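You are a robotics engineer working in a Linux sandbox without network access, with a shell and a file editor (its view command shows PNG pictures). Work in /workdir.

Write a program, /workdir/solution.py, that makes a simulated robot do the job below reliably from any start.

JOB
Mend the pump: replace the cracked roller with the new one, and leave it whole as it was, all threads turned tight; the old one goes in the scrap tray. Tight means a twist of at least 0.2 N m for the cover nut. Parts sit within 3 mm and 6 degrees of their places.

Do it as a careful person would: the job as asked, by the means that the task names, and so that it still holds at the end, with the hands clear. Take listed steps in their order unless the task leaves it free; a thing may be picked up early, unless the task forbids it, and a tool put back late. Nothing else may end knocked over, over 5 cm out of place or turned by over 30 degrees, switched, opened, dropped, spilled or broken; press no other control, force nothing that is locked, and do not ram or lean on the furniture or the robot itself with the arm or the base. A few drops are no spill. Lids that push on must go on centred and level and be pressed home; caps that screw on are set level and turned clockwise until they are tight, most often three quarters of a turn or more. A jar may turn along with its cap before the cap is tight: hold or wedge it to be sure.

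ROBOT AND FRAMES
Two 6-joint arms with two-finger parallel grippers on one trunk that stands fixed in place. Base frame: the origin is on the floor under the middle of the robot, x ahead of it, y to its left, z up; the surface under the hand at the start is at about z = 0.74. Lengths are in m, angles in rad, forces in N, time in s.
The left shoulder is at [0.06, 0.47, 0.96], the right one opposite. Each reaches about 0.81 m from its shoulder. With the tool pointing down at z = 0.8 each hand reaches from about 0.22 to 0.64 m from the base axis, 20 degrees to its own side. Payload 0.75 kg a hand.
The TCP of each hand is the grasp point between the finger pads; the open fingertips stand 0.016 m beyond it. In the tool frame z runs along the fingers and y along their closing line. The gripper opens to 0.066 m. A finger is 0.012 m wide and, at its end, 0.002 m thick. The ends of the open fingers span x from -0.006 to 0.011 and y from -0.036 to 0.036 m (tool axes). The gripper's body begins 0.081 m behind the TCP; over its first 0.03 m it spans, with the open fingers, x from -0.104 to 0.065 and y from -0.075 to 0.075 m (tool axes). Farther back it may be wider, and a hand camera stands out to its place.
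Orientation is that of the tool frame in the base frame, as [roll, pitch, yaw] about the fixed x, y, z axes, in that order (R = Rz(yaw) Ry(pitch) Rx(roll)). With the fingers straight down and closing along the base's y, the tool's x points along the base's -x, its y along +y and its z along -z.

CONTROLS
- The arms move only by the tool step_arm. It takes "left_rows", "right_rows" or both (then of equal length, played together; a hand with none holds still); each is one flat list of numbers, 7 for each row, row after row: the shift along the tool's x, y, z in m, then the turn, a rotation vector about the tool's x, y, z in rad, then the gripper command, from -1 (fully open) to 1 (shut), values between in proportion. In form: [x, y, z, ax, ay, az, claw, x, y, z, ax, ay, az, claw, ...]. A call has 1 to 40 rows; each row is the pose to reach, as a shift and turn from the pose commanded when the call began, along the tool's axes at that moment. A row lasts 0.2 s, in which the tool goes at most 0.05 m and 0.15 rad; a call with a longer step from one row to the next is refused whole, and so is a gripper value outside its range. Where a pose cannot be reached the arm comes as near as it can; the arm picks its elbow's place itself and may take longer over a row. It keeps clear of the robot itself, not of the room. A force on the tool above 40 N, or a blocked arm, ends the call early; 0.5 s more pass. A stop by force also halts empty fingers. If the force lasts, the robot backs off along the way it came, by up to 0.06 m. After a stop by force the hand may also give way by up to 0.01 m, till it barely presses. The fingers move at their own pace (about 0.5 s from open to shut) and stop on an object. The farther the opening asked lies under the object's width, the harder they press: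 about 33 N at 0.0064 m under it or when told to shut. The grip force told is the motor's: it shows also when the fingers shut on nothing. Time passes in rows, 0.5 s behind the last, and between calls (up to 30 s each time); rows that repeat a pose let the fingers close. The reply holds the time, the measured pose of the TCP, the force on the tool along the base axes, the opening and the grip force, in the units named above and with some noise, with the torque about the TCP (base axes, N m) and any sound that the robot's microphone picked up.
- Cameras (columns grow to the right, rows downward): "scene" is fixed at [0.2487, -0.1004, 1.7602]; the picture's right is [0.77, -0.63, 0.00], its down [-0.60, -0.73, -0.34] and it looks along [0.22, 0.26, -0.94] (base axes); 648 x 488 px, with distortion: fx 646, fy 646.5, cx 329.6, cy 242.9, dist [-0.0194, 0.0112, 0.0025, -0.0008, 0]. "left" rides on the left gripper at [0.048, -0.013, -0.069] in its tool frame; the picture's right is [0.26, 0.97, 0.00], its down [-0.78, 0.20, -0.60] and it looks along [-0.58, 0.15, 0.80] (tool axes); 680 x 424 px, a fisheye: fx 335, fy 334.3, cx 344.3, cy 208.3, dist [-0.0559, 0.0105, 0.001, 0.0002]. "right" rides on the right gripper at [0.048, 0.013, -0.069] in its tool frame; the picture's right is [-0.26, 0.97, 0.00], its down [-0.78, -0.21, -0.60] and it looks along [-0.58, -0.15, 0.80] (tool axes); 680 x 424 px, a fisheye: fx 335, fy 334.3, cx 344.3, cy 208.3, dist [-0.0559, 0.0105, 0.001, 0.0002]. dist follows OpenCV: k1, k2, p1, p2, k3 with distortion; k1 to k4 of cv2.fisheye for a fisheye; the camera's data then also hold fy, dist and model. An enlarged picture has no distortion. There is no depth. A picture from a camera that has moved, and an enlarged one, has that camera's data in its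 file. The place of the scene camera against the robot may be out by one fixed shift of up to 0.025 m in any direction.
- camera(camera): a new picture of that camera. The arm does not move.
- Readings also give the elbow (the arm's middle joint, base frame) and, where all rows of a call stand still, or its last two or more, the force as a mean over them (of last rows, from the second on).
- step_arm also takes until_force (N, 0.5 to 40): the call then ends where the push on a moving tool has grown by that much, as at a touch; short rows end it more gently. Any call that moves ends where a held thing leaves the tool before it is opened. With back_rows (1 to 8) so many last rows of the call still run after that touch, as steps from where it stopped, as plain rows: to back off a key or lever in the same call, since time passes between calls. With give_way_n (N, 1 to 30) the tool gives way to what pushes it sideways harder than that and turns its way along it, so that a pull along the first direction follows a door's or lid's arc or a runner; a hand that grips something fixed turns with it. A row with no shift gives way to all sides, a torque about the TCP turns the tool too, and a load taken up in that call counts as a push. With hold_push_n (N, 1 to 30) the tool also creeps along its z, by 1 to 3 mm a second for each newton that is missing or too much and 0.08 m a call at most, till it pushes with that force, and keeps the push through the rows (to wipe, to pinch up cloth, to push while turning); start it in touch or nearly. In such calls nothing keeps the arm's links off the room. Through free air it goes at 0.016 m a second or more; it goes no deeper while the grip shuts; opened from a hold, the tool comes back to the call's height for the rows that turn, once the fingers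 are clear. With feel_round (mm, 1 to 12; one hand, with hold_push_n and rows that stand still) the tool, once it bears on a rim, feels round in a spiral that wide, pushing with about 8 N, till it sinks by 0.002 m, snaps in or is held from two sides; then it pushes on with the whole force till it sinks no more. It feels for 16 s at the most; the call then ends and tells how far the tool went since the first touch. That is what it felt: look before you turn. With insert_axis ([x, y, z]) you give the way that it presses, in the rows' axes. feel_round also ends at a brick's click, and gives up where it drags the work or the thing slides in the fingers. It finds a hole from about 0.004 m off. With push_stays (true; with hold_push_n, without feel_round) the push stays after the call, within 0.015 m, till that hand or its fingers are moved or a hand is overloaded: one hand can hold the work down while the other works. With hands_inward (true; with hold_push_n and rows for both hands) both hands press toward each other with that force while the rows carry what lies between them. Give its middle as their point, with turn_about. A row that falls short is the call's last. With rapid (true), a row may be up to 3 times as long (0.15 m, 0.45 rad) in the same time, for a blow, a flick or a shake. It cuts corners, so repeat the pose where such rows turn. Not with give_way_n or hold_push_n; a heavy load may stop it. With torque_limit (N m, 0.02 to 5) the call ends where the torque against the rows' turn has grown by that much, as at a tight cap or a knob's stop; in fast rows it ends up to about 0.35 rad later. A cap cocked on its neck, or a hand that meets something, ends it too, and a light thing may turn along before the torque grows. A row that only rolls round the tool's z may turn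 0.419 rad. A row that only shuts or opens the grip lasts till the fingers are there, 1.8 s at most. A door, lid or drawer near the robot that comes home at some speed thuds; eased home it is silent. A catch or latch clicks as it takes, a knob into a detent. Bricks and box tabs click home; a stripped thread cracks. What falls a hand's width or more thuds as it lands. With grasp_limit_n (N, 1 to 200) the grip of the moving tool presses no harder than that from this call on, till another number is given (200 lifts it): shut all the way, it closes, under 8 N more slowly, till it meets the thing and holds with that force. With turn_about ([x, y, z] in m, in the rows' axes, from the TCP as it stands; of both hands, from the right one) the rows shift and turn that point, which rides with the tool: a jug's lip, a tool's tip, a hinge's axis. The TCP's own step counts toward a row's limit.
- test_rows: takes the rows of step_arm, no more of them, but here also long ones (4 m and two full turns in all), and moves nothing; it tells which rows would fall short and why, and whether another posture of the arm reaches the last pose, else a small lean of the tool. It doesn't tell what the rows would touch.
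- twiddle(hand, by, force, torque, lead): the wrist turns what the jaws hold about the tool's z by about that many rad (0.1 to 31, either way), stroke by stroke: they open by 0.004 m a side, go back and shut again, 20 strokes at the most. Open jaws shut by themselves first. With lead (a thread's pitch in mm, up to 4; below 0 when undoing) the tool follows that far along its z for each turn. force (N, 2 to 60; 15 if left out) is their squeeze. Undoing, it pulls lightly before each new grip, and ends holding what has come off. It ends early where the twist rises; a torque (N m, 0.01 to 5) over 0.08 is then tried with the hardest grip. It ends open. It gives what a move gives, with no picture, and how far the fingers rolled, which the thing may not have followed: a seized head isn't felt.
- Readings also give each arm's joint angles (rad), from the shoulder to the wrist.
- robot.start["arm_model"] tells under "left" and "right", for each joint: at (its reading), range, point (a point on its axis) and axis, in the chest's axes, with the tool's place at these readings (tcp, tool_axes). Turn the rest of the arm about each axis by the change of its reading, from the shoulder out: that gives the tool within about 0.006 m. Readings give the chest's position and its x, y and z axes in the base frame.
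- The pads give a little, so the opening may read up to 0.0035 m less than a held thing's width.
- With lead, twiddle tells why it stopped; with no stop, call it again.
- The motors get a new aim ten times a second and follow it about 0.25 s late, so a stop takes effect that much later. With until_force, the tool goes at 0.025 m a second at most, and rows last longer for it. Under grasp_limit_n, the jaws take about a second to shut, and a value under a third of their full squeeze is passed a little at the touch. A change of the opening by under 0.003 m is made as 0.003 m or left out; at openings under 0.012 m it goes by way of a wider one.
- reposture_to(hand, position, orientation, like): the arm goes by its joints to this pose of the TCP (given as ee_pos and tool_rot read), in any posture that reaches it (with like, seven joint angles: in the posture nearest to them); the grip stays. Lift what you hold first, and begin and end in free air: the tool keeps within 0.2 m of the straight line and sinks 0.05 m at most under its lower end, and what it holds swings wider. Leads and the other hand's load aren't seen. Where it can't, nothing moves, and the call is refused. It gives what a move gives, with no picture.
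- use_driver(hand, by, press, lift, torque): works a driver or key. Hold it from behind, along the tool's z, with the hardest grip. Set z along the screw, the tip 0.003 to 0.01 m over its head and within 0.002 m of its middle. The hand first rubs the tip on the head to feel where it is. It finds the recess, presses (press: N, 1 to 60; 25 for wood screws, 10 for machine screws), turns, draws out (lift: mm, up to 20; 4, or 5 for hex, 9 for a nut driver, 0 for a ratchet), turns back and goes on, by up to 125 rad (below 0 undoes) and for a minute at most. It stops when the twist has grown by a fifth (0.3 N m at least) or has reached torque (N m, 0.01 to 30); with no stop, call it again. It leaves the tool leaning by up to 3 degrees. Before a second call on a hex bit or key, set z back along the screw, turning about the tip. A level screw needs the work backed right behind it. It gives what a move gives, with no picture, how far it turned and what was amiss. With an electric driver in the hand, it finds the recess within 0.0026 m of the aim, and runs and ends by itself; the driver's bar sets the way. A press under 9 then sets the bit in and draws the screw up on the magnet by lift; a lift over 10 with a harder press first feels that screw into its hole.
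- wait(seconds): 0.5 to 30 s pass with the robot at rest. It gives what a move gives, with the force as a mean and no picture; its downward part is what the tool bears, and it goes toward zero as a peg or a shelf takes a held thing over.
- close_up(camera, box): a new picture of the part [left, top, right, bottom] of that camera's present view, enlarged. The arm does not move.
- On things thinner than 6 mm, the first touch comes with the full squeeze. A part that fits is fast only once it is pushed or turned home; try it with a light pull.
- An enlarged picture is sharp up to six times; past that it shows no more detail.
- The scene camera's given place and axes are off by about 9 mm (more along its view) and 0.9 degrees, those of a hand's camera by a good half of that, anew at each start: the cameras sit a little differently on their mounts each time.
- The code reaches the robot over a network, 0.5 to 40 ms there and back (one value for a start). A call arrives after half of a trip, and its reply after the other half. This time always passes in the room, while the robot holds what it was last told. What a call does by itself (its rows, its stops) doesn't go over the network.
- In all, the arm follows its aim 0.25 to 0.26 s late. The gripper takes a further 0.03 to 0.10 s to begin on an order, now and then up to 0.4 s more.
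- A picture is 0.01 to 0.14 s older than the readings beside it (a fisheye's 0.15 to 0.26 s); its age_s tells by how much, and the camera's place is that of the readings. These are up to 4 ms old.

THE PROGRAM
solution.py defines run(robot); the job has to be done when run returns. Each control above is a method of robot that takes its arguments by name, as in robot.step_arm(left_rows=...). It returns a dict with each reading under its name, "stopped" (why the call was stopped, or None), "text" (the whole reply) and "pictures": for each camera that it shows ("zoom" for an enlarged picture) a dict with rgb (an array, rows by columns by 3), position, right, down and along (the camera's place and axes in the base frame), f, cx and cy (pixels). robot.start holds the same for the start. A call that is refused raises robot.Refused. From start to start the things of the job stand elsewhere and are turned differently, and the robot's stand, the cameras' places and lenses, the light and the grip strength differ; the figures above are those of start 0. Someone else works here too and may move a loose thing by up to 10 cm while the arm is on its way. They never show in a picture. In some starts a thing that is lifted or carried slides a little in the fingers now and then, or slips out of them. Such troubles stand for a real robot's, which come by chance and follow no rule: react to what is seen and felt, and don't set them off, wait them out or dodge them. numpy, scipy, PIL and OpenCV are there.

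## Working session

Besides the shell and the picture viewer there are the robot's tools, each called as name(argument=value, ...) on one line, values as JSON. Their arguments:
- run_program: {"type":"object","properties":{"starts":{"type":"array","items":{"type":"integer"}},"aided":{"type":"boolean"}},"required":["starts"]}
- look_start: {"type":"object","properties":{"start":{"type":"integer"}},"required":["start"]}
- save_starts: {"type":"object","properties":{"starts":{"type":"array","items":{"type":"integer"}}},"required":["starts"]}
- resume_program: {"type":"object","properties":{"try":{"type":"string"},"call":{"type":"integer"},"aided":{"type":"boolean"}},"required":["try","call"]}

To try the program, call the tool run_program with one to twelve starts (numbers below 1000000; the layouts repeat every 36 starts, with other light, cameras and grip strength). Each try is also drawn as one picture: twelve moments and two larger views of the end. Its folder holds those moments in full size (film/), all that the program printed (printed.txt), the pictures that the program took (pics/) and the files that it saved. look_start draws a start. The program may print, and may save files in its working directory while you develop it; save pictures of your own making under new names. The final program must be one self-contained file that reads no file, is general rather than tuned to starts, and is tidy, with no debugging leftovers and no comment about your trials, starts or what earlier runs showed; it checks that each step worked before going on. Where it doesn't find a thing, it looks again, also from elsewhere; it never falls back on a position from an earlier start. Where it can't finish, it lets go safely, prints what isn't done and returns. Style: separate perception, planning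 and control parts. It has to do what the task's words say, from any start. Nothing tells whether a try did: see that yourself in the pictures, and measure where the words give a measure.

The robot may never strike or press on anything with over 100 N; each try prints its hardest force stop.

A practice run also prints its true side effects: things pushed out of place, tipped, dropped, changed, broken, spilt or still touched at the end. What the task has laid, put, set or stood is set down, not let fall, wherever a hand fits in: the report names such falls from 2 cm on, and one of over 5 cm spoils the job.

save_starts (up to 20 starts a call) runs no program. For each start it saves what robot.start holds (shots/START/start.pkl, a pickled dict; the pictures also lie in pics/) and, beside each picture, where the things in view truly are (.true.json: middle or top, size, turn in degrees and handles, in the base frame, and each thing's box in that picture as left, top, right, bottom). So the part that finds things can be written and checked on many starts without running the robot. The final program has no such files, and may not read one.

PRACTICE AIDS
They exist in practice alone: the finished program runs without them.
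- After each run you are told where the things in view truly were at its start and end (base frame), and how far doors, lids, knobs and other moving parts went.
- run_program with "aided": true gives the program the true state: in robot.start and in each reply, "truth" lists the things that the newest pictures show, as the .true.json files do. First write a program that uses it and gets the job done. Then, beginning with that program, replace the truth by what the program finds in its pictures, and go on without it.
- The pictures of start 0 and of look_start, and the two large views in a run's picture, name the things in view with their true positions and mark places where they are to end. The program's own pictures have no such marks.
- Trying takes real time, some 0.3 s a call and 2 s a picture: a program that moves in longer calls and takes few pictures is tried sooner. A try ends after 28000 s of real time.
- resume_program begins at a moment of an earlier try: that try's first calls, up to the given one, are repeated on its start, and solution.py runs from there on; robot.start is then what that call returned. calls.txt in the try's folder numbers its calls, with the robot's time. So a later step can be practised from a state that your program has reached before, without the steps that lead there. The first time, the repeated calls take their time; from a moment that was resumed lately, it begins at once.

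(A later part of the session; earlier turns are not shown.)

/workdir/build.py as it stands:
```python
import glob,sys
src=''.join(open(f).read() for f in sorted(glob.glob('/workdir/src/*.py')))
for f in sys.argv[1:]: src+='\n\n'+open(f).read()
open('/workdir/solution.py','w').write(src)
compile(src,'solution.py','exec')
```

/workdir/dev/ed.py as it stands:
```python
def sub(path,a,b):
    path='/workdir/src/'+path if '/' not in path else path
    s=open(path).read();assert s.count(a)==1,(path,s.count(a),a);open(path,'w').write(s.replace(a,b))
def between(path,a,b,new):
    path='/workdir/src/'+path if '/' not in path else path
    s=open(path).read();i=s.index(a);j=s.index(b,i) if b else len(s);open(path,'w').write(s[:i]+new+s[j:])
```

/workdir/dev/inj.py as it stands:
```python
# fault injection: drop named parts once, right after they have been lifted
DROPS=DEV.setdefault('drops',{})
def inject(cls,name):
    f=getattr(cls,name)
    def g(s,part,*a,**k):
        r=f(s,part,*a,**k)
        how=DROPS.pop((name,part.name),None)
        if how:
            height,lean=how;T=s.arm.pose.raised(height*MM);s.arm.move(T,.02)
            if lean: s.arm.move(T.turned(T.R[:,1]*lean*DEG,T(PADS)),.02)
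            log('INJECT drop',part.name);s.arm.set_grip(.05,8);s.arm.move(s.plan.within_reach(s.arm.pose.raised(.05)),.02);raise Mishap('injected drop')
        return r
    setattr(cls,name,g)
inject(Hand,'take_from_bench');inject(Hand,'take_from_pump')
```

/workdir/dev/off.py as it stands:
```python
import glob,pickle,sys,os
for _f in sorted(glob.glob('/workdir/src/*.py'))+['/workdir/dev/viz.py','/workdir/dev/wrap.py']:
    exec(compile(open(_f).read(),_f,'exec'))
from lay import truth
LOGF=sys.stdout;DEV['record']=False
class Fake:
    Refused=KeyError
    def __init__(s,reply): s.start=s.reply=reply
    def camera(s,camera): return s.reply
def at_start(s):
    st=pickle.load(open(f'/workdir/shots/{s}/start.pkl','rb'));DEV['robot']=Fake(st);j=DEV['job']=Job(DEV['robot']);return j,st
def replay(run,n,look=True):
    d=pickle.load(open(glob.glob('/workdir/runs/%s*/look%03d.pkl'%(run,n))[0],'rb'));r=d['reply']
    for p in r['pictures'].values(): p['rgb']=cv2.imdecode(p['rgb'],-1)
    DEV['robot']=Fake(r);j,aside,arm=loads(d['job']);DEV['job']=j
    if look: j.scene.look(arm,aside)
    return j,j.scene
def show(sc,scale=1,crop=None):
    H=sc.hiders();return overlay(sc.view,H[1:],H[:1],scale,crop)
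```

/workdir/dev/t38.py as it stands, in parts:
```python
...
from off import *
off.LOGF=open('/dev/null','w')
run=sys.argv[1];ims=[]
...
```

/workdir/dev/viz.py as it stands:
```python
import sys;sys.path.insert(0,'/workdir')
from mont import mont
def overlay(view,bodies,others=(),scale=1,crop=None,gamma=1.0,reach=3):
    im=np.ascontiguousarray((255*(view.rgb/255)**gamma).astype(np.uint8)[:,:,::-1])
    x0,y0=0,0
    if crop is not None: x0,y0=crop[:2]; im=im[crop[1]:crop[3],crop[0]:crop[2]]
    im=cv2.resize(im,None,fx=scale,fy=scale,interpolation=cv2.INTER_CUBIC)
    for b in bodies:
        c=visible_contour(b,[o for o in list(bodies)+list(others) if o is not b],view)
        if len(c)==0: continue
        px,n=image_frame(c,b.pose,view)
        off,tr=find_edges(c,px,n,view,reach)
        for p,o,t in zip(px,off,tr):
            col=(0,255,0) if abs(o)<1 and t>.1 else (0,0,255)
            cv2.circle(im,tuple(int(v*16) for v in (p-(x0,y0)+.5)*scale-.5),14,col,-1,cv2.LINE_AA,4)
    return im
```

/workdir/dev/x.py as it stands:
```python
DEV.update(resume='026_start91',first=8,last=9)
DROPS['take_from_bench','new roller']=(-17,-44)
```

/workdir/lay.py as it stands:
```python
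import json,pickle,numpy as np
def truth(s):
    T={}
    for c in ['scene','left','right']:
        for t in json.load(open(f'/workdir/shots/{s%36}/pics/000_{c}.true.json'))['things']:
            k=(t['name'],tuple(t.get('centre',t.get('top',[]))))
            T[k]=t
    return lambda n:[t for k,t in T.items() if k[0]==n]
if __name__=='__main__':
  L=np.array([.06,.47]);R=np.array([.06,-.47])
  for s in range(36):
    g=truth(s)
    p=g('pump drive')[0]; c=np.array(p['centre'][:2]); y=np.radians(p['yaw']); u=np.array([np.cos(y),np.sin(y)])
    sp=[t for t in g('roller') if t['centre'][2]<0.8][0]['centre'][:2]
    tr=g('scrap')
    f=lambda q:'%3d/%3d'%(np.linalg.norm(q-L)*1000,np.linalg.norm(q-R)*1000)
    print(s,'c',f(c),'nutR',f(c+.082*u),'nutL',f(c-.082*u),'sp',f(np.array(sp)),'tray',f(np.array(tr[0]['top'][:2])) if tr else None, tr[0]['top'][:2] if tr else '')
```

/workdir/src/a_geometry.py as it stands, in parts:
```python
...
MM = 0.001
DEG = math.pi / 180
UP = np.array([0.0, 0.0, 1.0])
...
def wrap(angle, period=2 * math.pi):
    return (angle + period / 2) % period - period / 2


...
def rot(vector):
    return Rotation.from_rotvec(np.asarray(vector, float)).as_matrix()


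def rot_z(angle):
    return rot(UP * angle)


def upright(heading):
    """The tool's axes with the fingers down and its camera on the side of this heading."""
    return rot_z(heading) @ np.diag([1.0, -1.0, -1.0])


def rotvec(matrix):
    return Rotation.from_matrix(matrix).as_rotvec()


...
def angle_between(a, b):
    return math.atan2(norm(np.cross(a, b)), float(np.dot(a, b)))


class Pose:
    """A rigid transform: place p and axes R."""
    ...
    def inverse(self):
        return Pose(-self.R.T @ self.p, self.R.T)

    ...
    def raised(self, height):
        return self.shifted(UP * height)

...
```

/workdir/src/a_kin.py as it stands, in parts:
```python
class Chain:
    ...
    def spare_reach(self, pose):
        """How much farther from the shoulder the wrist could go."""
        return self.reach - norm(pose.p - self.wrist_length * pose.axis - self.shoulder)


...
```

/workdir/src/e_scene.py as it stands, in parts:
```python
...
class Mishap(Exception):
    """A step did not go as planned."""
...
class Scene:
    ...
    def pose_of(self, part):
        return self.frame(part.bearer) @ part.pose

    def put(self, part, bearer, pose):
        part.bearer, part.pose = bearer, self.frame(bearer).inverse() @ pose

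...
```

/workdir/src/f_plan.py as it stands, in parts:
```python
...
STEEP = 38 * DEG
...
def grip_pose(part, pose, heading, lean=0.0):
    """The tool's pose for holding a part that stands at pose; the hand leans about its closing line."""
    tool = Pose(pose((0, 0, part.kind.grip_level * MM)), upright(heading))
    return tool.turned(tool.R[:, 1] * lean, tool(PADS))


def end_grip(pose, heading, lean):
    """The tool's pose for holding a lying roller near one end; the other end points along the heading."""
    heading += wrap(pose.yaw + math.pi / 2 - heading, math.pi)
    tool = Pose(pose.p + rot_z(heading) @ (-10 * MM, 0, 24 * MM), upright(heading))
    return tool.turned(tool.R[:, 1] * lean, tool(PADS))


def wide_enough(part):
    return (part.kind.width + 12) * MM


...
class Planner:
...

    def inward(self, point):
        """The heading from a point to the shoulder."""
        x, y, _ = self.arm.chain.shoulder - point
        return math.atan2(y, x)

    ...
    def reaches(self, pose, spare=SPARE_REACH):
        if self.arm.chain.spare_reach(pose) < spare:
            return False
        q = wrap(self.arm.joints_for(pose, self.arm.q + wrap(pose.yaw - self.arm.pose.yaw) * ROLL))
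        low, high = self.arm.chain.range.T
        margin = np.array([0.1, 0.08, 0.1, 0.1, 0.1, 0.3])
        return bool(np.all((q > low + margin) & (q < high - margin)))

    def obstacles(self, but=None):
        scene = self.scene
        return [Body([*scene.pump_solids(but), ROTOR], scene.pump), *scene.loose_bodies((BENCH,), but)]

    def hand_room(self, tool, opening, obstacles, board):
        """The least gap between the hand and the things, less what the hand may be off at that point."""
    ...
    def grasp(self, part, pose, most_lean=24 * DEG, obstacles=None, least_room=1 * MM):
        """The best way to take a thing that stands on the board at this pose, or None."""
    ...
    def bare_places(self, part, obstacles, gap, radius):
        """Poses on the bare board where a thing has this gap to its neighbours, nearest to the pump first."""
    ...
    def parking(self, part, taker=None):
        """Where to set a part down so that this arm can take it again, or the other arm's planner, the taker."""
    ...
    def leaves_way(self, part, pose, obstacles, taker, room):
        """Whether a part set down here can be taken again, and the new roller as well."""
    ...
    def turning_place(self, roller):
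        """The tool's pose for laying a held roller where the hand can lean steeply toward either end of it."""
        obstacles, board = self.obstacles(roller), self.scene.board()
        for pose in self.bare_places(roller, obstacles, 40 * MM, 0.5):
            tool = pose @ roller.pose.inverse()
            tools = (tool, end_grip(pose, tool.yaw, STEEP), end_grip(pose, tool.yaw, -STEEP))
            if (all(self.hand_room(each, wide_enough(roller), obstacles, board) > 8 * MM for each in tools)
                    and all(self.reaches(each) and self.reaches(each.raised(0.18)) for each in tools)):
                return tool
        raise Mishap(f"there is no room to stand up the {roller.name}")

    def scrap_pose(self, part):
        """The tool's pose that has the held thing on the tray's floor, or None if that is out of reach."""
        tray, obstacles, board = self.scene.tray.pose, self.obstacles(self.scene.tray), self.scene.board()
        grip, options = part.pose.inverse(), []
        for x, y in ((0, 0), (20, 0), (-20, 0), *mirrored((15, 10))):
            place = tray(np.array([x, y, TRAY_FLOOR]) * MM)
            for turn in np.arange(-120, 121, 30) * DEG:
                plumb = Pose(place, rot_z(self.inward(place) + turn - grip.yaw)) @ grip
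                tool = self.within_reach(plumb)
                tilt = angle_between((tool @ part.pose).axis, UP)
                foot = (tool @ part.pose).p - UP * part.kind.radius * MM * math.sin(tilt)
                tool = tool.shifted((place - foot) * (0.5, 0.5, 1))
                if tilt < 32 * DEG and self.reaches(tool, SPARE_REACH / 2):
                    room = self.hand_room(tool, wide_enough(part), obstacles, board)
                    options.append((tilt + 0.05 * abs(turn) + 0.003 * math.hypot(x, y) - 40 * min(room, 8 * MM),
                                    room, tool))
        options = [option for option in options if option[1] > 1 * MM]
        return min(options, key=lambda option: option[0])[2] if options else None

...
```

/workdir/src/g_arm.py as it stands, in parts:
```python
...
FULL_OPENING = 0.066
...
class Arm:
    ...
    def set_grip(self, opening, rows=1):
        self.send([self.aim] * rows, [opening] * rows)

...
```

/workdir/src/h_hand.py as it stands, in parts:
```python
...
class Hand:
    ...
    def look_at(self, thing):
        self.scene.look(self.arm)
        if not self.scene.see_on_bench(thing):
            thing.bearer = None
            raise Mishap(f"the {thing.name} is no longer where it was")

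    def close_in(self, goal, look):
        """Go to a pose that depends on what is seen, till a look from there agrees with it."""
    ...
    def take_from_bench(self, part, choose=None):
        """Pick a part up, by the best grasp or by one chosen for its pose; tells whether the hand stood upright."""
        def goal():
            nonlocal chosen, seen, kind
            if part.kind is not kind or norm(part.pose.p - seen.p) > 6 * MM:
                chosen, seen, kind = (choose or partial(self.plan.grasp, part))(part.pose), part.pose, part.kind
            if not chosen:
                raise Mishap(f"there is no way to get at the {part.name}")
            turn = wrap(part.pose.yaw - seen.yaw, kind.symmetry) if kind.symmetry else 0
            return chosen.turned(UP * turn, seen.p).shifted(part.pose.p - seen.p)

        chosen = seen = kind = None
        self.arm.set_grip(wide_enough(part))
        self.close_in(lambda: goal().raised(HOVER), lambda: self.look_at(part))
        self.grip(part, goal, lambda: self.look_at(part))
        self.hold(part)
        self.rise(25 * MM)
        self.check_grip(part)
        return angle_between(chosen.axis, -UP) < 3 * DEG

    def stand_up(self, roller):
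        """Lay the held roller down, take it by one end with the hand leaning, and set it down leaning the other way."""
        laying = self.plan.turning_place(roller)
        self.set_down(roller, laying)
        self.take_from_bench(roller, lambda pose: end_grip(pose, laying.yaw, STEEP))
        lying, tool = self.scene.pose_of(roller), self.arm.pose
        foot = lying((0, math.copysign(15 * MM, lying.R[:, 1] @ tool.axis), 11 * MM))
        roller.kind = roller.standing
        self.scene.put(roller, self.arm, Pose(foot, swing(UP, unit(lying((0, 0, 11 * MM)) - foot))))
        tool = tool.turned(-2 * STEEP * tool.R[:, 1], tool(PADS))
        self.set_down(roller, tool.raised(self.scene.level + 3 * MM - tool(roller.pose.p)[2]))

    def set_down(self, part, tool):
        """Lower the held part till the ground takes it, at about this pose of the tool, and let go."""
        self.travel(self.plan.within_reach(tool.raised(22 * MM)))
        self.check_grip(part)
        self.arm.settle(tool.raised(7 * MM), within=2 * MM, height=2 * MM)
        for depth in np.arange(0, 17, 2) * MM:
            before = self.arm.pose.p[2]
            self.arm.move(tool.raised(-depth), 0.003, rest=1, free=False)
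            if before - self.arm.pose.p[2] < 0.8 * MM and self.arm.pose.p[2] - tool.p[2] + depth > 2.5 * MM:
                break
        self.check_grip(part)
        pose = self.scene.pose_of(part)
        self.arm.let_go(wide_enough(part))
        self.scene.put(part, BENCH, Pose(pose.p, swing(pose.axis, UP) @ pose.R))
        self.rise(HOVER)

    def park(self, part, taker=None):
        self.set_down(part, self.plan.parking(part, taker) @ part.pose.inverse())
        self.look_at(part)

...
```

resume_program(try="026_start91", call=236, aided=true)

```text
start 91: the program ran to its end; ended at 612 s after 55 calls; force stops 0; side effects: none; picture: runs/032_start91/film.png
truly, at the start (base frame, m): pump drive middle [0.364, 0.185, 0.821], turned -85.0 degrees; roller middle [0.566, 0.093, 0.765], turned 53.0 degrees; roller middle [0.378, 0.165, 0.847], turned -85.0 degrees; roller middle [0.374, 0.208, 0.847], turned -85.0 degrees; roller plate middle [0.364, 0.185, 0.872], turned -85.0 degrees; pump cover middle [0.364, 0.185, 0.884], turned -85.0 degrees; shaft cap middle [0.364, 0.185, 0.891], turned -85.0 degrees; cover nut middle [0.357, 0.267, 0.858], turned -85.0 degrees; cover nut middle [0.37, 0.104, 0.858], turned -85.0 degrees; cracked roller middle [0.339, 0.183, 0.847], turned -85.0 degrees; scrap top [0.519, 0.023, 0.754], turned -180.0 degrees; brown mailer middle [0.415, -0.54, 0.741], turned -90.0 degrees; brown mailer left outer wall middle [0.415, -0.4, 0.741], turned to 0.0 degrees (shut 90.0, open 0.0); brown mailer left front ear middle [0.318, -0.405, 0.741], turned to -0.0 degrees (shut 90.0, open 0.0); brown mailer front wall middle [0.317, -0.54, 0.741], turned to 0.0 degrees (shut 90.0, open 0.0); brown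 mailer left wall top middle [0.415, -0.365, 0.741], turned to 0.0 degrees (shut 90.0, open 0.0)
truly, at the end (base frame, m): pump drive middle [0.363, 0.185, 0.821], turned -85.0 degrees; roller middle [0.568, 0.091, 0.761], turned 53.0 degrees; roller middle [0.377, 0.165, 0.847], turned -85.0 degrees; roller middle [0.373, 0.208, 0.847], turned -85.0 degrees; roller plate middle [0.349, 0.405, 0.76], turned -125.0 degrees; pump cover middle [0.509, 0.252, 0.789], turned -70.0 degrees; shaft cap middle [0.375, 0.341, 0.758], turned -157.0 degrees; cover nut middle [0.303, 0.334, 0.758], turned 93.0 degrees; cover nut middle [0.43, 0.333, 0.758], turned 112.0 degrees; cracked roller middle [0.507, 0.03, 0.769], turned -133.0 degrees; scrap top [0.519, 0.023, 0.754], turned -180.0 degrees; brown mailer left front ear middle [0.318, -0.405, 0.741], turned to -0.0 degrees (shut 90.0, open 0.0); brown mailer left wall top middle [0.415, -0.365, 0.741], turned to 0.0 degrees (shut 90.0, open 0.0); brown mailer left inner wall middle [0.415, -0.331, 0.741], turned to 0.0 degrees (shut 90.0, open 0.0); brown mailer left outer wall middle [0.415, -0.4, 0.741], turned to 0.0 degrees (shut 90.0, open 0.0); sample label middle [0.536, -0.235, 0.815], turned -90.0 degrees
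truly, parts that move: brown mailer left outer wall turns from 90 (shut) to 0 (open) degrees: 0 at the start, 0 to 0 on the way, 0 at the end; brown mailer left front ear turns from 90 (shut) to 0 (open) degrees: -0 at the start, -0 to -0 on the way, -0 at the end; brown mailer front wall turns from 90 (shut) to 0 (open) degrees: 0 at the start, 0 to 0 on the way, 0 at the end; brown mailer left wall top turns from 90 (shut) to 0 (open) degrees: 0 at the start, 0 to 0 on the way, 0 at the end; brown mailer left inner wall turns from 90 (shut) to 0 (open) degrees: 0 at the start, 0 to 0 on the way, 0 at the end; brown mailer left back ear turns from 90 (shut) to 0 (open) degrees: 0 at the start, 0 to 0 on the way, 0 at the end
Could not fit the new roller: there is no way to get at the new roller. Not done: fit the new roller.
```

```bash
cd /workdir && cut -c1-170 runs/032_start91/log.txt | grep -v 'v off\|v sink\|\. fit\|# look' | sed -n '6,60p'
```

```text
 = hold new roller -> None TRUE [110. 195.   2.] y138 t0 | est [110.4 195.7   0.6] y85 t0.1
INJECT drop new roller
MISHAP Mishap('injected drop') t=552
> get_clear t=552
 > search t=555
> find new roller t=562
 > search new roller t=562
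  = see_on_bench new roller -> False 
  = see_on_bench new roller -> False 
  = see_on_bench new roller -> False 
  = see_on_bench new roller -> False 
  = see_on_bench new roller(lying) -> True TRUE [112. 196.  -4.] y138 t90 | est [117.4 203.4   0.6] y138 t0.0
STEP 8 fit the new roller t=584.4
> take_from_bench new roller(lying) t=584
MISHAP Mishap('there is no way to get at the new roller') t=586
> get_clear t=586
 > search t=587
STEP 8 fit the new roller t=591.3
> take_from_bench new roller(lying) t=591
MISHAP Mishap('there is no way to get at the new roller') t=593
> get_clear t=593
 > search t=594
STEP 8 fit the new roller t=595.5
> take_from_bench new roller(lying) t=596
MISHAP Mishap('there is no way to get at the new roller') t=597
> get_clear t=597
 > search t=598
STEP 8 fit the new roller t=599.7
> take_from_bench new roller(lying) t=600
MISHAP Mishap('there is no way to get at the new roller') t=601
> get_clear t=601
 > search t=603
STEP 8 fit the new roller t=603.9
> take_from_bench new roller(lying) t=604
MISHAP Mishap('there is no way to get at the new roller') t=605
> get_clear t=605
 > search t=607
END t=612
```

```bash
cd /workdir/dev && cat > t39.py <<'E'
import off,sys
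from off import *
off.LOGF=open('/dev/null','w')
j,sc=replay('032_start91',10);p=sc.spare;pl=j.left.plan
print(p.lying,p.pose.p,p.pose.yaw/DEG,sc.tray.pose.p,sc.tray.pose.yaw/DEG)
ob,board=pl.obstacles(p),sc.board()
for pose in (p.pose,Pose((.568,.091,sc.level),rot_z(53*DEG))):
  for turn in (0,180):
    for skew in (-28,0,28):
        print(turn,skew,end=': ')
        for lean in range(-24,25,8):
            t=grip_pose(p,pose,pose.yaw+p.heading+(turn+skew)*DEG,lean*DEG)
            print('%d(%d,%d,%d)'%(lean,pl.arm.chain.spare_reach(t)*1000,pl.hand_room(t,wide_enough(p),ob,board)*1000,pl.reaches(t)),end=' ')
        print()
print(j.right.plan.grasp(p,p.pose))
E
python3 t39.py
```

```text
True [0.6 0.1 0.7] 53.41649364639047 [0.5 0.  0.7] 0.01391405042085148
0 -28: -24(-118,-29,0) -16(-93,-18,0) -8(-68,-7,0) 0(-42,0,0) 8(-16,0,0) 16(7,0,0) 24(31,-7,1) 
0 0: -24(-127,-29,0) -16(-99,-18,0) -8(-71,-7,0) 0(-42,-2,0) 8(-13,-1,0) 16(15,-1,0) 24(42,-2,0) 
0 28: -24(-118,-29,0) -16(-93,-18,0) -8(-68,-7,0) 0(-42,-2,0) 8(-16,-2,0) 16(7,-2,0) 24(31,-8,1) 
180 -28: -24(31,-7,1) -16(7,0,0) -8(-16,1,0) 0(-42,1,0) 8(-68,0,0) 16(-93,-4,0) 24(-118,-16,0) 
180 0: -24(42,0,1) -16(15,-1,0) -8(-13,-1,0) 0(-42,-2,0) 8(-71,-2,0) 16(-99,-4,0) 24(-127,-16,0) 
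180 28: -24(31,-4,1) -16(7,-3,0) -8(-16,-2,0) 0(-42,-2,0) 8(-68,-2,0) 16(-93,-4,0) 24(-118,-16,0) 
0 -28: -24(-103,-30,0) -16(-79,-18,0) -8(-53,-7,0) 0(-28,2,0) 8(-2,5,0) 16(22,0,1) 24(45,-7,1) 
0 0: -24(-112,-30,0) -16(-85,-18,0) -8(-57,-7,0) 0(-28,1,0) 8(1,2,0) 16(29,-3,0) 24(56,-7,0) 
0 28: -24(-104,-30,0) -16(-79,-18,0) -8(-53,-7,0) 0(-28,1,0) 8(-2,1,0) 16(22,1,1) 24(45,-16,1) 
180 -28: -24(45,-7,1) -16(22,0,1) -8(-2,5,0) 0(-28,5,0) 8(-53,1,0) 16(-79,-4,0) 24(-103,-17,0) 
180 0: -24(56,6,1) -16(29,4,1) -8(1,3,0) 0(-28,1,0) 8(-57,0,0) 16(-85,-4,0) 24(-112,-17,0) 
180 28: -24(45,1,1) -16(22,1,1) -8(-2,1,0) 0(-28,1,0) 8(-53,0,0) 16(-79,-4,0) 24(-104,-17,0) 
None
```

```bash
cd /workdir/dev && python3 - <<'E'
from ed import *
sub('h_hand.py','''                chosen, seen, kind = (choose or partial(self.plan.grasp, part))(part.pose), part.pose, part.kind
''','''                chosen, seen, kind = choose(part.pose), part.pose, part.kind
''')
sub('h_hand.py','''        chosen = seen = kind = None
        self.arm.set_grip(wide_enough(part))
''','''        chosen = seen = kind = None
        choose = choose or partial(self.plan.grasp, part)
        if not choose(part.pose):
            self.arm.set_grip(FULL_OPENING)
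            self.close_in(lambda: self.plan.overlook(part), lambda: self.look_at(part))
        self.arm.set_grip(wide_enough(part))
''')
sub('f_plan.py','''    def inward(self, point):''','''    def overlook(self, part):
        """A viewpoint straight over a thing on the board."""
        place = part.pose.raised(self.scene.pump_height + 45 * MM).p
        return Pose(place, upright(self.inward(place)))

    def inward(self, point):''')
E
cd .. && python3 build.py dev/wrap.py dev/inj.py dev/x.py
```

```text
(no output)
```

resume_program(try="026_start91", call=236, aided=true)

```text
start 91: the program ran to its end; ended at 795 s after 150 calls; force stops 0; side effects: none; picture: runs/033_start91/film.png
truly, at the start (base frame, m): pump drive middle [0.364, 0.185, 0.821], turned -85.0 degrees; roller middle [0.566, 0.093, 0.765], turned 53.0 degrees; roller middle [0.378, 0.165, 0.847], turned -85.0 degrees; roller middle [0.374, 0.208, 0.847], turned -85.0 degrees; roller plate middle [0.364, 0.185, 0.872], turned -85.0 degrees; pump cover middle [0.364, 0.185, 0.884], turned -85.0 degrees; shaft cap middle [0.364, 0.185, 0.891], turned -85.0 degrees; cover nut middle [0.357, 0.267, 0.858], turned -85.0 degrees; cover nut middle [0.37, 0.104, 0.858], turned -85.0 degrees; cracked roller middle [0.339, 0.183, 0.847], turned -85.0 degrees; scrap top [0.519, 0.023, 0.754], turned -180.0 degrees; brown mailer middle [0.415, -0.54, 0.741], turned -90.0 degrees; brown mailer left outer wall middle [0.415, -0.4, 0.741], turned to 0.0 degrees (shut 90.0, open 0.0); brown mailer left front ear middle [0.318, -0.405, 0.741], turned to -0.0 degrees (shut 90.0, open 0.0); brown mailer front wall middle [0.317, -0.54, 0.741], turned to 0.0 degrees (shut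 90.0, open 0.0); brown mailer left wall top middle [0.415, -0.365, 0.741], turned to 0.0 degrees (shut 90.0, open 0.0)
truly, at the end (base frame, m): pump drive middle [0.363, 0.185, 0.821], turned -85.0 degrees; roller middle [0.322, 0.02, 0.761], turned -82.0 degrees; roller middle [0.377, 0.165, 0.847], turned -85.0 degrees; roller middle [0.373, 0.208, 0.847], turned -85.0 degrees; roller plate middle [0.349, 0.405, 0.76], turned -125.0 degrees; pump cover middle [0.509, 0.252, 0.789], turned -70.0 degrees; shaft cap middle [0.375, 0.341, 0.758], turned -157.0 degrees; cover nut middle [0.303, 0.334, 0.758], turned 93.0 degrees; cover nut middle [0.43, 0.333, 0.758], turned 112.0 degrees; cracked roller middle [0.507, 0.03, 0.769], turned -133.0 degrees; scrap top [0.519, 0.023, 0.754], turned -180.0 degrees; brown mailer left front ear middle [0.318, -0.405, 0.741], turned to -0.0 degrees (shut 90.0, open 0.0); brown mailer left wall top middle [0.415, -0.365, 0.741], turned to 0.0 degrees (shut 90.0, open 0.0); brown mailer left inner wall middle [0.415, -0.331, 0.741], turned to 0.0 degrees (shut 90.0, open 0.0); brown mailer left outer wall middle [0.415, -0.4, 0.741], turned to 0.0 degrees (shut 90.0, open 0.0); sample label middle [0.536, -0.235, 0.815], turned -90.0 degrees
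truly, parts that move: brown mailer left outer wall turns from 90 (shut) to 0 (open) degrees: 0 at the start, 0 to 0 on the way, 0 at the end; brown mailer left front ear turns from 90 (shut) to 0 (open) degrees: -0 at the start, -0 to -0 on the way, -0 at the end; brown mailer front wall turns from 90 (shut) to 0 (open) degrees: 0 at the start, 0 to 0 on the way, 0 at the end; brown mailer left wall top turns from 90 (shut) to 0 (open) degrees: 0 at the start, 0 to 0 on the way, 0 at the end; brown mailer left inner wall turns from 90 (shut) to 0 (open) degrees: 0 at the start, 0 to 0 on the way, 0 at the end; brown mailer left back ear turns from 90 (shut) to 0 (open) degrees: 0 at the start, 0 to 0 on the way, 0 at the end
Could not fit the new roller: there is no room to stand up the new roller. Not done: fit the new roller.
```

```bash
cd /workdir && cut -c1-170 runs/033_start91/log.txt | grep -v 'v off\|v sink\|\. fit\|# look' | sed -n '6,70p'
```

```text
 = see_on_bench new roller -> True TRUE [110. 194.   0.] y138 t0 | est [110.  195.5   0.5] y85 t0.1
 = hold new roller -> None TRUE [109. 194.   0.] y138 t0 | est [110.2 195.4   0.5] y85 t0.1
INJECT drop new roller
MISHAP Mishap('injected drop') t=552
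> get_clear t=552
 > search t=554
> find new roller t=561
 > search new roller t=561
  = see_on_bench new roller -> False 
  = see_on_bench new roller(lying) -> True TRUE [106. 188.  -4.] y139 t90 | est [105.9 188.9  -0.2] y139 t0.0
STEP 8 fit the new roller t=567.2
> take_from_bench new roller(lying) t=567
 = see_on_bench new roller(lying) -> True TRUE [106. 188.  -4.] y139 t90 | est [104.6 190.4   0.4] y138 t0.0
 = see_on_bench new roller(lying) -> True TRUE [106. 188.  -4.] y139 t90 | est [104.3 189.9   1. ] y139 t0.0
 = hold new roller(lying) -> None TRUE [106. 188.  -4.] y139 t90 | est [104.4 189.7   1. ] y138 t0.0
> stand_up new roller(lying) t=583
MISHAP Mishap('there is no room to stand up the new roller') t=583
> get_clear t=583
 > search t=586
 > park new roller(lying) t=593
  = parking new roller(lying) None -> [498.  144.  748.9] cpu 4.0 TRUE [   2. -102.  284.] y174 t79 | est [   2.3 -103.   288. ] y174 t10.9
  > set_down new roller(lying) [499.3 144.2 767.3] t=593
  = see_on_bench new roller(lying) -> True TRUE [ 52. 126.  -4.] y3 t90 | est [ 52.3 127.5  -0.5] y3 t0.0
STEP 8 fit the new roller t=613.6
> take_from_bench new roller(lying) t=614
 = see_on_bench new roller(lying) -> True TRUE [ 52. 126.  -4.] y3 t90 | est [ 52.2 127.6  -0.2] y2 t0.0
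 = see_on_bench new roller(lying) -> True TRUE [ 52. 126.  -4.] y3 t90 | est [ 52.3 127.5   0.1] y3 t0.0
 = hold new roller(lying) -> None TRUE [ 53. 126.  -3.] y17 t86 | est [ 52.5 127.5   0.1] y16 t0.0
> stand_up new roller(lying) t=632
MISHAP Mishap('there is no room to stand up the new roller') t=632
> get_clear t=632
 > search t=635
 > park new roller(lying) t=642
  = parking new roller(lying) None -> [426.  387.  749.1] TRUE [  4. -98. 280.] y174 t84 | est [  3.5 -98.2 284.4] y175 t1.6
  > set_down new roller(lying) [425.8 387.  769.5] t=642
  = see_on_bench new roller(lying) -> True TRUE [-196.   77.   -4.] y162 t90 | est [-197.4   77.4   -0.5] y161 t0.0
STEP 8 fit the new roller t=657.4
> take_from_bench new roller(lying) t=657
 = see_on_bench new roller(lying) -> True TRUE [-196.   77.   -4.] y162 t90 | est [-197.4   77.5   -0.4] y162 t0.0
 = see_on_bench new roller(lying) -> True TRUE [-196.   77.   -4.] y162 t90 | est [-197.6   77.6   -0.5] y162 t0.1
 = hold new roller(lying) -> None TRUE [-196.   77.   -4.] y162 t90 | est [-197.5   77.6   -0.5] y162 t0.1
> stand_up new roller(lying) t=670
MISHAP Mishap('there is no room to stand up the new roller') t=670
> get_clear t=670
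 > search t=673
 > park new roller(lying) t=679
  = parking new roller(lying) None -> [327.   18.  749.1] TRUE [  5. -98. 273.] y175 t90 | est [  6. -98. 277.] y174 t1.1
  > set_down new roller(lying) [326.7  17.9 768.9] t=679
  = see_on_bench new roller(lying) -> True TRUE [162. -56.  -4.] y4 t90 | est [161.5 -55.2  -0.7] y3 t0.0
STEP 8 fit the new roller t=697.1
> take_from_bench new roller(lying) t=697
 = see_on_bench new roller(lying) -> True TRUE [162. -56.  -4.] y4 t90 | est [161.4 -55.   -0.6] y3 t0.0
 = see_on_bench new roller(lying) -> True TRUE [162. -56.  -4.] y4 t90 | est [161.4 -54.9  -0.5] y3 t0.0
 = hold new roller(lying) -> None TRUE [163. -55.  -4.] y3 t90 | est [162.1 -54.9  -0.5] y3 t0.0
> stand_up new roller(lying) t=709
MISHAP Mishap('there is no room to stand up the new roller') t=709
> get_clear t=709
 > search t=713
 > park new roller(lying) t=721
  = parking new roller(lying) None -> [327.   18.  749.1] TRUE [   2. -100.  282.] y175 t90 | est [  2.9 -99.2 286.6] y175 t0.9
  > set_down new roller(lying) [327.   17.9 768.4] t=721
  = see_on_bench new roller(lying) -> True TRUE [163. -55.  -4.] y3 t90 | est [162.6 -54.6  -0.8] y3 t0.0
STEP 8 fit the new roller t=738.1
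> take_from_bench new roller(lying) t=738
 = see_on_bench new roller(lying) -> True TRUE [163. -55.  -4.] y3 t90 | est [162.4 -54.6  -1.1] y2 t0.0
```

```bash
cd /workdir/dev && grep -n "look\|stand_up" ../runs/033_start91/log.txt | sed -n 1,22p; cat > t40.py <<'E'
import off,sys,collections
from off import *
off.LOGF=open('/dev/null','w')
j,sc=replay('033_start91',int(sys.argv[1]));p=sc.spare;pl=j.left.plan
print(p.lying,p.bearer,p.pose.p*1000,rotvec(p.pose.R)/DEG)
ob,board=pl.obstacles(p),sc.board()
n=0
for pose in pl.bare_places(p,ob,30*MM,.56):
    tool=pose@p.pose.inverse()
    tools=(tool,end_grip(pose,tool.yaw,STEEP),end_grip(pose,tool.yaw,-STEEP))
    n+=1
    if n%9==0: print((pose.p[:2]*1000).round(),'%4d'%(wrap(tool.yaw-pl.inward(pose.p))/DEG),[int(pl.hand_room(t,wide_enough(p),ob,board)*1000) for t in tools],[int(pl.reaches(t)) for t in tools],[int(pl.reaches(t.raised(.18))) for t in tools])
    if n>400: break
E
python3 t40.py 12
```

```text
4: # look 1 False 2 0.00/0 d[0. 0. 0.] [0. 0. 0.]
8: # look 2 False 2 0.00/0 d[0. 0. 0.] [0. 0. 0.]
16:  # look 3 True 1 0.97/400 d[ 0.2 -1.3 -0.3] [-0.  0. -0.]
19:  # look 4 True 1 0.96/371 d[-0.3 -0.2 -0.3] [-0.  0.  0.]
24:  # look 5 True 1 0.93/247 d[-0.3  0.3 -0.2] [ 0.  -0.  -0.3]
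32: # look 6 False 2 0.00/0 d[0. 0. 0.] [0. 0. 0.]
35: # look 7 False 2 0.00/0 d[0. 0. 0.] [0. 0. 0.]
39:> stand_up new roller(lying) t=583
43:  # look 8 True 1 0.99/297 d[ 0.2 -0.1 -0.2] [0.  0.  0.1]
50:  # look 9 True 1 0.69/93 d[-0.4  0.7 -0. ] [-0. -0. -0.]
55: # look 10 True 1 0.95/106 d[-0.1 -0.2 -0. ] [0.  0.  0.2]
58: # look 11 False 2 0.94/32 d[-0.1 -0.6  0.2] [-0.  -0.  -0.1]
62:> stand_up new roller(lying) t=632
66:  # look 12 True 1 1.00/304 d[ 0.4 -0.4 -0.2] [ 0.   0.  -0.1]
72:  # look 13 False 4 1.00/22 d[ 0.1  0.4 -0.1] [ 0.  -0.  -0.1]
77: # look 14 False 3 1.00/20 d[-0.2  0.3 -0. ] [-0.  0. -0.]
80: # look 15 False 2 1.00/7 d[-0.   0.2 -0.1] [-0.  0.  0.]
84:> stand_up new roller(lying) t=670
88:  # look 16 True 1 1.00/274 d[-0.2  0.2 -0.2] [ 0.   0.  -0.1]
95:  # look 17 False 2 1.00/20 d[0.1 0.4 0. ] [ 0.  -0.  -0.1]
100: # look 18 False 2 1.00/22 d[0.2 0.6 0. ] [ 0. -0. -0.]
103: # look 19 False 2 1.00/12 d[-0.1  0.6  0.1] [ 0.   0.  -0.1]
True <off.Arm object at 0x7f6c2279de80> [-0.2  0.  20.4] [-127.2 -127.2   -0.1]
[498. 126.]  -67 [0, -6, -9] [1, 0, 1] [1, 0, 1]
[372.  27.]  -22 [-7, -47, -39] [1, 0, 1] [1, 0, 1]
[372.  27.]  112 [0, -30, -20] [1, 1, 0] [1, 1, 0]
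[363.  27.]   67 [-6, -17, -48] [1, 0, 1] [1, 0, 1]
[381.  27.]   22 [-3, 8, -20] [1, 0, 1] [1, 0, 1]
[381.  27.] -134 [-6, -47, -4] [1, 1, 0] [1, 1, 0]
[354.  27.]  -90 [-3, -47, -20] [1, 1, 1] [1, 1, 1]
[390.  27.]  -45 [-9, -47, -38] [1, 0, 1] [1, 0, 1]
[390.  27.]  134 [0, -47, 32] [1, 1, 0] [1, 1, 0]
[345.  27.]   90 [-4, -26, -48] [1, 1, 1] [1, 1, 1]
[399.  27.]   45 [-6, 1, -20] [1, 0, 1] [1, 0, 1]
[372.  18.]    0 [2, 29, -29] [1, 0, 1] [1, 0, 1]
[372.  18.] -112 [-6, -47, -19] [1, 1, 0] [1, 1, 0]
[363.  18.]  -67 [0, -47, -25] [1, 0, 1] [1, 0, 1]
[381.  18.]  -22 [2, -47, -30] [1, 0, 1] [1, 0, 1]
[381.  18.]  112 [9, -26, 31] [1, 1, 0] [1, 1, 0]
[354.  18.]   67 [-6, -19, -48] [1, 0, 1] [1, 0, 1]
[390.  18.]   22 [3, 15, -20] [1, 0, 1] [1, 0, 1]
[390.  18.] -135 [-6, -47, -2] [1, 1, 0] [1, 1, 0]
[345.  18.]  -90 [2, -47, -20] [1, 1, 1] [1, 1, 1]
[336.  18.]  -45 [2, -47, -31] [1, 0, 1] [1, 0, 1]
[336.  18.]  135 [1, -47, -20] [1, 1, 0] [1, 1, 0]
[327.  18.]   90 [1, -22, -48] [1, 1, 1] [1, 1, 1]
[372.   9.]  -22 [2, -47, -21] [1, 0, 1] [1, 0, 1]
[372.   9.]  112 [13, -23, -20] [1, 1, 0] [1, 1, 0]
[363.   9.]   67 [-2, -17, -48] [1, 0, 1] [1, 0, 1]
[354.   9.]   22 [-3, 30, -48] [1, 0, 1] [1, 0, 1]
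[354.   9.] -135 [4, -47, 4] [1, 1, 0] [1, 1, 0]
[345.   9.]  -90 [11, -47, -20] [1, 1, 1] [1, 1, 1]
[336.   9.]  -45 [2, -47, -25] [1, 0, 1] [1, 0, 1]
[336.   9.]  135 [0, -47, -20] [1, 1, 0] [1, 1, 0]
[327.   9.]   90 [2, -20, -48] [1, 1, 1] [1, 1, 1]
[363.   0.]   45 [10, 2, -48] [1, 0, 1] [1, 0, 1]
[354.   0.]    0 [6, -47, -20] [1, 0, 1] [1, 0, 1]
[354.   0.] -112 [5, -47, -8] [1, 1, 0] [1, 1, 0]
[345.   0.]  -67 [8, -47, -20] [1, 0, 1] [1, 0, 1]
[336.   0.]  -22 [6, -47, -20] [1, 0, 1] [1, 0, 1]
[336.   0.]  112 [-1, -39, -48] [1, 1, 0] [1, 1, 0]
[327.   0.]   67 [2, -8, -48] [1, 0, 1] [1, 0, 1]
[345.  -9.]   22 [12, 33, -48] [1, 0, 1] [1, 0, 1]
[345.  -9.] -135 [13, -47, 21] [1, 1, 0] [1, 1, 0]
[336.  -9.]  -90 [12, -47, -16] [1, 1, 1] [1, 1, 1]
[327.  -9.]  -45 [6, -47, -20] [1, 0, 1] [1, 0, 1]
[327.  -9.]  135 [8, -47, -23] [1, 1, 0] [1, 1, 0]
```

```bash
cd /workdir/dev && python3 - <<'E'
from ed import *
between('h_hand.py','''        lying, tool = self.scene.pose_of(roller), self.arm.pose
''','''    def set_down(self''','''        lying, tool = self.scene.pose_of(roller), self.arm.pose
        foot = lying((0, math.copysign(18 * MM, lying.R[:, 1] @ tool.axis), 11 * MM))
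        self.scene.put(roller, self.arm, Pose(foot, rot(2 * STEEP * tool.R[:, 1])))
        roller.kind = roller.standing
        self.park(roller)

''')
between('f_plan.py','''        """The tool's pose for laying a held roller''','''    def scrap_pose''','''        """The tool's pose for laying a held roller where the hand can take it again leaning steeply."""
        obstacles, board = self.obstacles(roller), self.scene.board()
        for pose in self.bare_places(roller, obstacles, 20 * MM, 0.58):
            tool = pose @ roller.pose.inverse()
            tools = (tool, end_grip(pose, tool.yaw, STEEP))
            if all(self.hand_room(each, wide_enough(roller), obstacles, board) > 5 * MM
                   and self.reaches(each) and self.reaches(each.raised(0.18)) for each in tools):
                return tool
        raise Mishap(f"there is no room to stand up the {roller.name}")

''')
E
cat > t40.py <<'E'
import off,sys,collections
from off import *
off.LOGF=open('/dev/null','w')
for n in (8,12,16):
  j,sc=replay('033_start91',n);p=sc.spare;pl=j.left.plan
  t0=time.time()
  try: tool=pl.turning_place(p)
  except Mishap as e: print(n,e);continue
  print(n,tool.p*1000,wrap(tool.yaw-pl.inward(tool.p))/DEG,time.time()-t0)
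  lying=tool@p.pose;tool=end_grip(lying,tool.yaw,STEEP)
  foot = lying((0, math.copysign(18 * MM, lying.R[:, 1] @ tool.axis), 11 * MM))
  p.pose=tool.inverse()@Pose(foot, rot(2 * STEEP * tool.R[:, 1]));p.kind=p.standing
  inhand=tool.inverse()@lying
  t0=time.time()
  try: t=pl.parking(p)@p.pose.inverse()
  except Mishap as e: print(n,e);continue
  L=t@inhand
  print('  park',t.p*1000,angle_between(t.axis,-UP)/DEG,wrap(t.yaw-pl.inward(t.p))/DEG,'axis tilt',angle_between(L.R[:,1],UP)/DEG,'centre z',(L((0,0,.011))[2]-sc.level)*1000,time.time()-t0)
E
python3 t40.py
```

```text
8 there is no room to stand up the new roller
12 [425.8 396.  769.5] 0.006040001843795569 3.7476534843444824
  park [423.4 386.6 784.3] 37.999999999999986 22.65574070539132 axis tilt 166.0 centre z 17.465323072967777 0.413593053817749
16 [426.3 395.9 768.9] -0.001560004189742651 3.8933277130126953
  park [450.4 378.6 784.3] 38.00000000000001 0.0 axis tilt 165.99999999999997 centre z 17.465323072967887 0.47380757331848145
```

```bash
cd /workdir/dev && python3 - <<'E'
from ed import *
between('i_job.py','''        for _ in range(3):
            upright_hand''','''        raise Mishap(f"there is no good hold''','''        for _ in range(4):
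            if not self.left.take_from_bench(part):
                self.left.park(part)
            elif part.lying:
                self.left.stand_up(part)
            else:
                return None
''')
E
cd .. && python3 build.py dev/wrap.py dev/inj.py dev/x.py
```

```text
(no output)
```

resume_program(try="026_start91", call=236, aided=true)

```text
start 91: the program ran to its end; ended at 854 s after 95 calls; force stops 0; side effects: pp roller0 is still touched; picture: runs/034_start91/film.png
truly, at the start (base frame, m): pump drive middle [0.364, 0.185, 0.821], turned -85.0 degrees; roller middle [0.566, 0.093, 0.765], turned 53.0 degrees; roller middle [0.378, 0.165, 0.847], turned -85.0 degrees; roller middle [0.374, 0.208, 0.847], turned -85.0 degrees; roller plate middle [0.364, 0.185, 0.872], turned -85.0 degrees; pump cover middle [0.364, 0.185, 0.884], turned -85.0 degrees; shaft cap middle [0.364, 0.185, 0.891], turned -85.0 degrees; cover nut middle [0.357, 0.267, 0.858], turned -85.0 degrees; cover nut middle [0.37, 0.104, 0.858], turned -85.0 degrees; cracked roller middle [0.339, 0.183, 0.847], turned -85.0 degrees; scrap top [0.519, 0.023, 0.754], turned -180.0 degrees; brown mailer middle [0.415, -0.54, 0.741], turned -90.0 degrees; brown mailer left outer wall middle [0.415, -0.4, 0.741], turned to 0.0 degrees (shut 90.0, open 0.0); brown mailer left front ear middle [0.318, -0.405, 0.741], turned to -0.0 degrees (shut 90.0, open 0.0); brown mailer front wall middle [0.317, -0.54, 0.741], turned to 0.0 degrees (shut 90.0, open 0.0); brown mailer left wall top middle [0.415, -0.365, 0.741], turned to 0.0 degrees (shut 90.0, open 0.0)
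truly, at the end (base frame, m): pump drive middle [0.363, 0.185, 0.821], turned -85.0 degrees; roller middle [0.295, 0.421, 1.073], turned 89.0 degrees; roller middle [0.377, 0.165, 0.847], turned -85.0 degrees; roller middle [0.373, 0.208, 0.847], turned -85.0 degrees; roller plate middle [0.349, 0.405, 0.76], turned -125.0 degrees; pump cover middle [0.509, 0.252, 0.789], turned -70.0 degrees; shaft cap middle [0.375, 0.341, 0.758], turned -157.0 degrees; cover nut middle [0.303, 0.334, 0.758], turned 93.0 degrees; cover nut middle [0.43, 0.333, 0.758], turned 112.0 degrees; cracked roller middle [0.507, 0.03, 0.769], turned -133.0 degrees; scrap top [0.519, 0.023, 0.754], turned -180.0 degrees; brown mailer left front ear middle [0.318, -0.405, 0.741], turned to -0.0 degrees (shut 90.0, open 0.0); brown mailer left wall top middle [0.415, -0.365, 0.741], turned to 0.0 degrees (shut 90.0, open 0.0); brown mailer left inner wall middle [0.415, -0.331, 0.741], turned to 0.0 degrees (shut 90.0, open 0.0); brown mailer left outer wall middle [0.415, -0.4, 0.741], turned to 0.0 degrees (shut 90.0, open 0.0); sample label middle [0.536, -0.235, 0.815], turned -90.0 degrees
truly, parts that move: brown mailer left outer wall turns from 90 (shut) to 0 (open) degrees: 0 at the start, 0 to 0 on the way, 0 at the end; brown mailer left front ear turns from 90 (shut) to 0 (open) degrees: -0 at the start, -0 to -0 on the way, -0 at the end; brown mailer front wall turns from 90 (shut) to 0 (open) degrees: 0 at the start, 0 to 0 on the way, 0 at the end; brown mailer left wall top turns from 90 (shut) to 0 (open) degrees: 0 at the start, 0 to 0 on the way, 0 at the end; brown mailer left inner wall turns from 90 (shut) to 0 (open) degrees: 0 at the start, 0 to 0 on the way, 0 at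 the end; brown mailer left back ear turns from 90 (shut) to 0 (open) degrees: 0 at the start, 0 to 0 on the way, 0 at the end
Could not fit the new roller: there is no room to set down the new roller. Not done: fit the new roller.
```

```bash
cd /workdir && cut -c1-170 runs/034_start91/log.txt | grep -v 'v off\|v sink\|\. fit\|# look' | sed -n '8,60p'
```

```text
MISHAP Mishap('injected drop') t=556
> get_clear t=556
 > search t=558
> find new roller t=565
 > search new roller t=565
  = see_on_bench new roller -> False 
  = see_on_bench new roller -> False 
  = see_on_bench new roller -> True TRUE [21. 12. 82.] y0 t0 | est [175.8 -92.2  -0.2] y85 t0.0
STEP 8 fit the new roller t=576.9
> take_from_bench new roller t=577
 = see_on_bench new roller -> False TRUE [21. 12. 82.] y0 t0 | est [177.1 -93.1  -0.5] y85 t0.1
MISHAP Mishap('the new roller is no longer where it was') t=583
> get_clear t=583
 > search t=585
> find new roller t=590
 > search new roller t=590
  = see_on_bench new roller -> False 
  = see_on_bench new roller(lying) -> True TRUE [107. 192.  -4.] y138 t90 | est [106.8 193.   -0.1] y135 t0.0
STEP 8 fit the new roller t=596.4
> take_from_bench new roller(lying) t=596
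 = see_on_bench new roller(lying) -> True TRUE [107. 192.  -4.] y138 t90 | est [106.3 194.2   0.4] y137 t0.0
 = see_on_bench new roller(lying) -> True TRUE [107. 192.  -4.] y138 t90 | est [106.1 193.5   1. ] y138 t0.0
 ~ settle 8s [-1.1 -0.5 -1.8] [ 0.1  0.1 -0.1]
 = hold new roller(lying) -> None TRUE [107. 193.  -4.] y138 t90 | est [105.6 194.    1. ] y138 t0.0
> park new roller(lying) t=623
MISHAP Mishap('there is no room to set down the new roller') t=623
> get_clear t=623
 > search t=646
 > park new roller(lying) t=653
> get_clear t=653
 > search t=674
 > park new roller(lying) t=676
> get_clear t=676
 > search t=695
 > park new roller(lying) t=697
> get_clear t=697
 > search t=719
 > park new roller(lying) t=720
> get_clear t=720
 > search t=743
 > park new roller(lying) t=744
> get_clear t=744
 > search t=763
 > park new roller(lying) t=765
> get_clear t=765
 > search t=784
 > park new roller(lying) t=785
> get_clear t=785
 > search t=807
 > park new roller(lying) t=808
> get_clear t=808
 > search t=828
 > park new roller(lying) t=829
```

```bash
cd /workdir/dev && grep -n "look\|park" ../runs/034_start91/log.txt | sed -n 8,18p; cat > t40.py <<'E'
import off,sys,collections
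from off import *
off.LOGF=open('/dev/null','w')
j,sc=replay('034_start91',int(sys.argv[1]));p=sc.spare;pl=j.left.plan
grip=p.pose.inverse();print(p.lying,grip.p*1000,angle_between(grip.axis,-UP)/DEG,grip.yaw/DEG)
ob,board=pl.obstacles(p),sc.board()
n=0
for pose in pl.bare_places(p,ob,16*MM,.56):
    tool=pose@grip
    n+=1
    if n%37==0: print((pose.p[:2]*1000).round(),'%4d'%(wrap(tool.yaw-pl.inward(pose.p))/DEG),int(pl.arm.chain.spare_reach(tool)*1000),int(pl.hand_room(tool,wide_enough(p),ob,board)*1000),pl.reaches(tool),pl.leaves_way(p,pose,ob,pl,.002),end=' | ')
    if n>2400: break
E
python3 t40.py 12
```

```text
39:  # look 8 True 1 0.97/382 d[-0.4 -1.  -0.2] [-0.  0.  0.]
42:  # look 9 True 1 0.97/371 d[ 0.1 -0.1 -0.1] [-0.   0.   0.1]
48:  # look 10 True 1 0.92/243 d[ 0.1  0.  -0. ] [-0.   0.  -0.1]
56: # look 11 False 2 0.00/0 d[0. 0. 0.] [0. 0. 0.]
59: # look 12 False 2 0.00/0 d[0. 0. 0.] [0. 0. 0.]
64:> park new roller(lying) t=623
68:  # look 13 True 1 0.97/292 d[-0.1 -0.1 -0.1] [0.  0.  0.1]
69: > park new roller(lying) t=653
72:  # look 14 True 1 0.98/266 d[ 0.1 -0.5 -0. ] [-0.  0. -0.]
73: > park new roller(lying) t=676
76:  # look 15 True 1 0.98/282 d[-0.2 -0.  -0.2] [0. 0. 0.]
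True [-420.7  397.  -749.4] 179.97721587791332 -52.67984322313385
[480. 126.]   82 -793 -8057 False False | [489. 135.]   59 -877 -8057 False True | [480. 108.]  149 -572 -8057 False False | [498. 135.]  127 -627 -8057 False True | [498. 126.]  104 -708 -8057 False True | [507. 135.]   37 -954 -8057 False True | [363.  36.]  -97 -800 -8057 False False | [390.  36.]  -75 -889 -8057 False False | [336.  36.]  -52 -936 -8057 False False | [318.  36.]  -30 -969 -8057 False True | [381.  27.]   -7 -1010 -8057 False True | [345.  27.]   14 -979 -8057 False True | [399.  27.]  172 -554 -8057 False True | [318.  27.]  149 -572 -8057 False True | [381.  18.]  127 -627 -8057 False True | [345.  18.]  104 -703 -8057 False True | [372.   9.]   14 -999 -8057 False True | [354.   9.]  172 -554 -8057 False True | [327.   9.]  149 -572 -8057 False True | [345.   0.]  127 -627 -8057 False True | [345.  -9.]  104 -708 -8057 False True | [417. 378.]   82 -737 -8057 False True | [426. 387.]  -30 -886 -8057 False True | [462. 378.]   -7 -919 -8057 False True | [426. 396.]   14 -882 -8057 False True | [435. 396.]  -97 -750 -9853 False True | [444. 396.]  -75 -815 -9853 False True | [489. 378.]  -30 -926 -8057 False True | [507. 369.]   -7 -949 -8057 False True | [498. 378.]  149 -576 -8057 False True | [543. 342.]  127 -622 -8057 False True | [489. 387.]  104 -684 -8057 False True | [426. 414.]   59 -797 -8057 False True | [435. 414.]  -97 -749 -9853 False True | [498. 387.]  -52 -895 -8057 False True | [552. 342.]  -30 -971 -8057 False True | [561. 333.]   -7 -991 -8057 False True | [489. 396.]   14 -920 -8057 False True | [570. 324.]  172 -555 -8057 False False | [480. 405.]  149 -578 -8057 False True | [534. 369.]  -52 -918 -8057 False True | [498. 396.]  -30 -929 -8057 False True | [570.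 333.]   -7 -997 -8057 False True | [489. 405.]   14 -919 -8057 False True | [417. 432.]  172 -575 -8057 False True | [552. 360.]  149 -573 -8057 False True | [426. 432.]  127 -621 -8057 False True | [570. 342.]  104 -701 -8057 False True | [462. 423.]   82 -747 -8057 False True | [444. 432.]   59 -804 -8057 False True | [552. 369.]   37 -921 -8057 False True | [507. 405.]  -97 -772 -9853 False True | [417. 441.]  -75 -800 -9853 False True | [525. 396.]  -52 -910 -8057 False True | [498. 414.]  -30 -928 -8057 False True | [516. 405.]   -7 -951 -8057 False True | [570. 360.]   14 -976 -8057 False True | [489. 423.]  172 -563 -8057 False True | [507. 414.]  149 -575 -8057 False True | [525. 405.]   59 -841 -8057 False True | [426. 450.]   37 -845 -8057 False True | [570. 369.]  127 -624 -8057 False True | [543. 396.]   59 -850 -8057 False True | [507. 423.]   37 -890 -8057 False True | 
```

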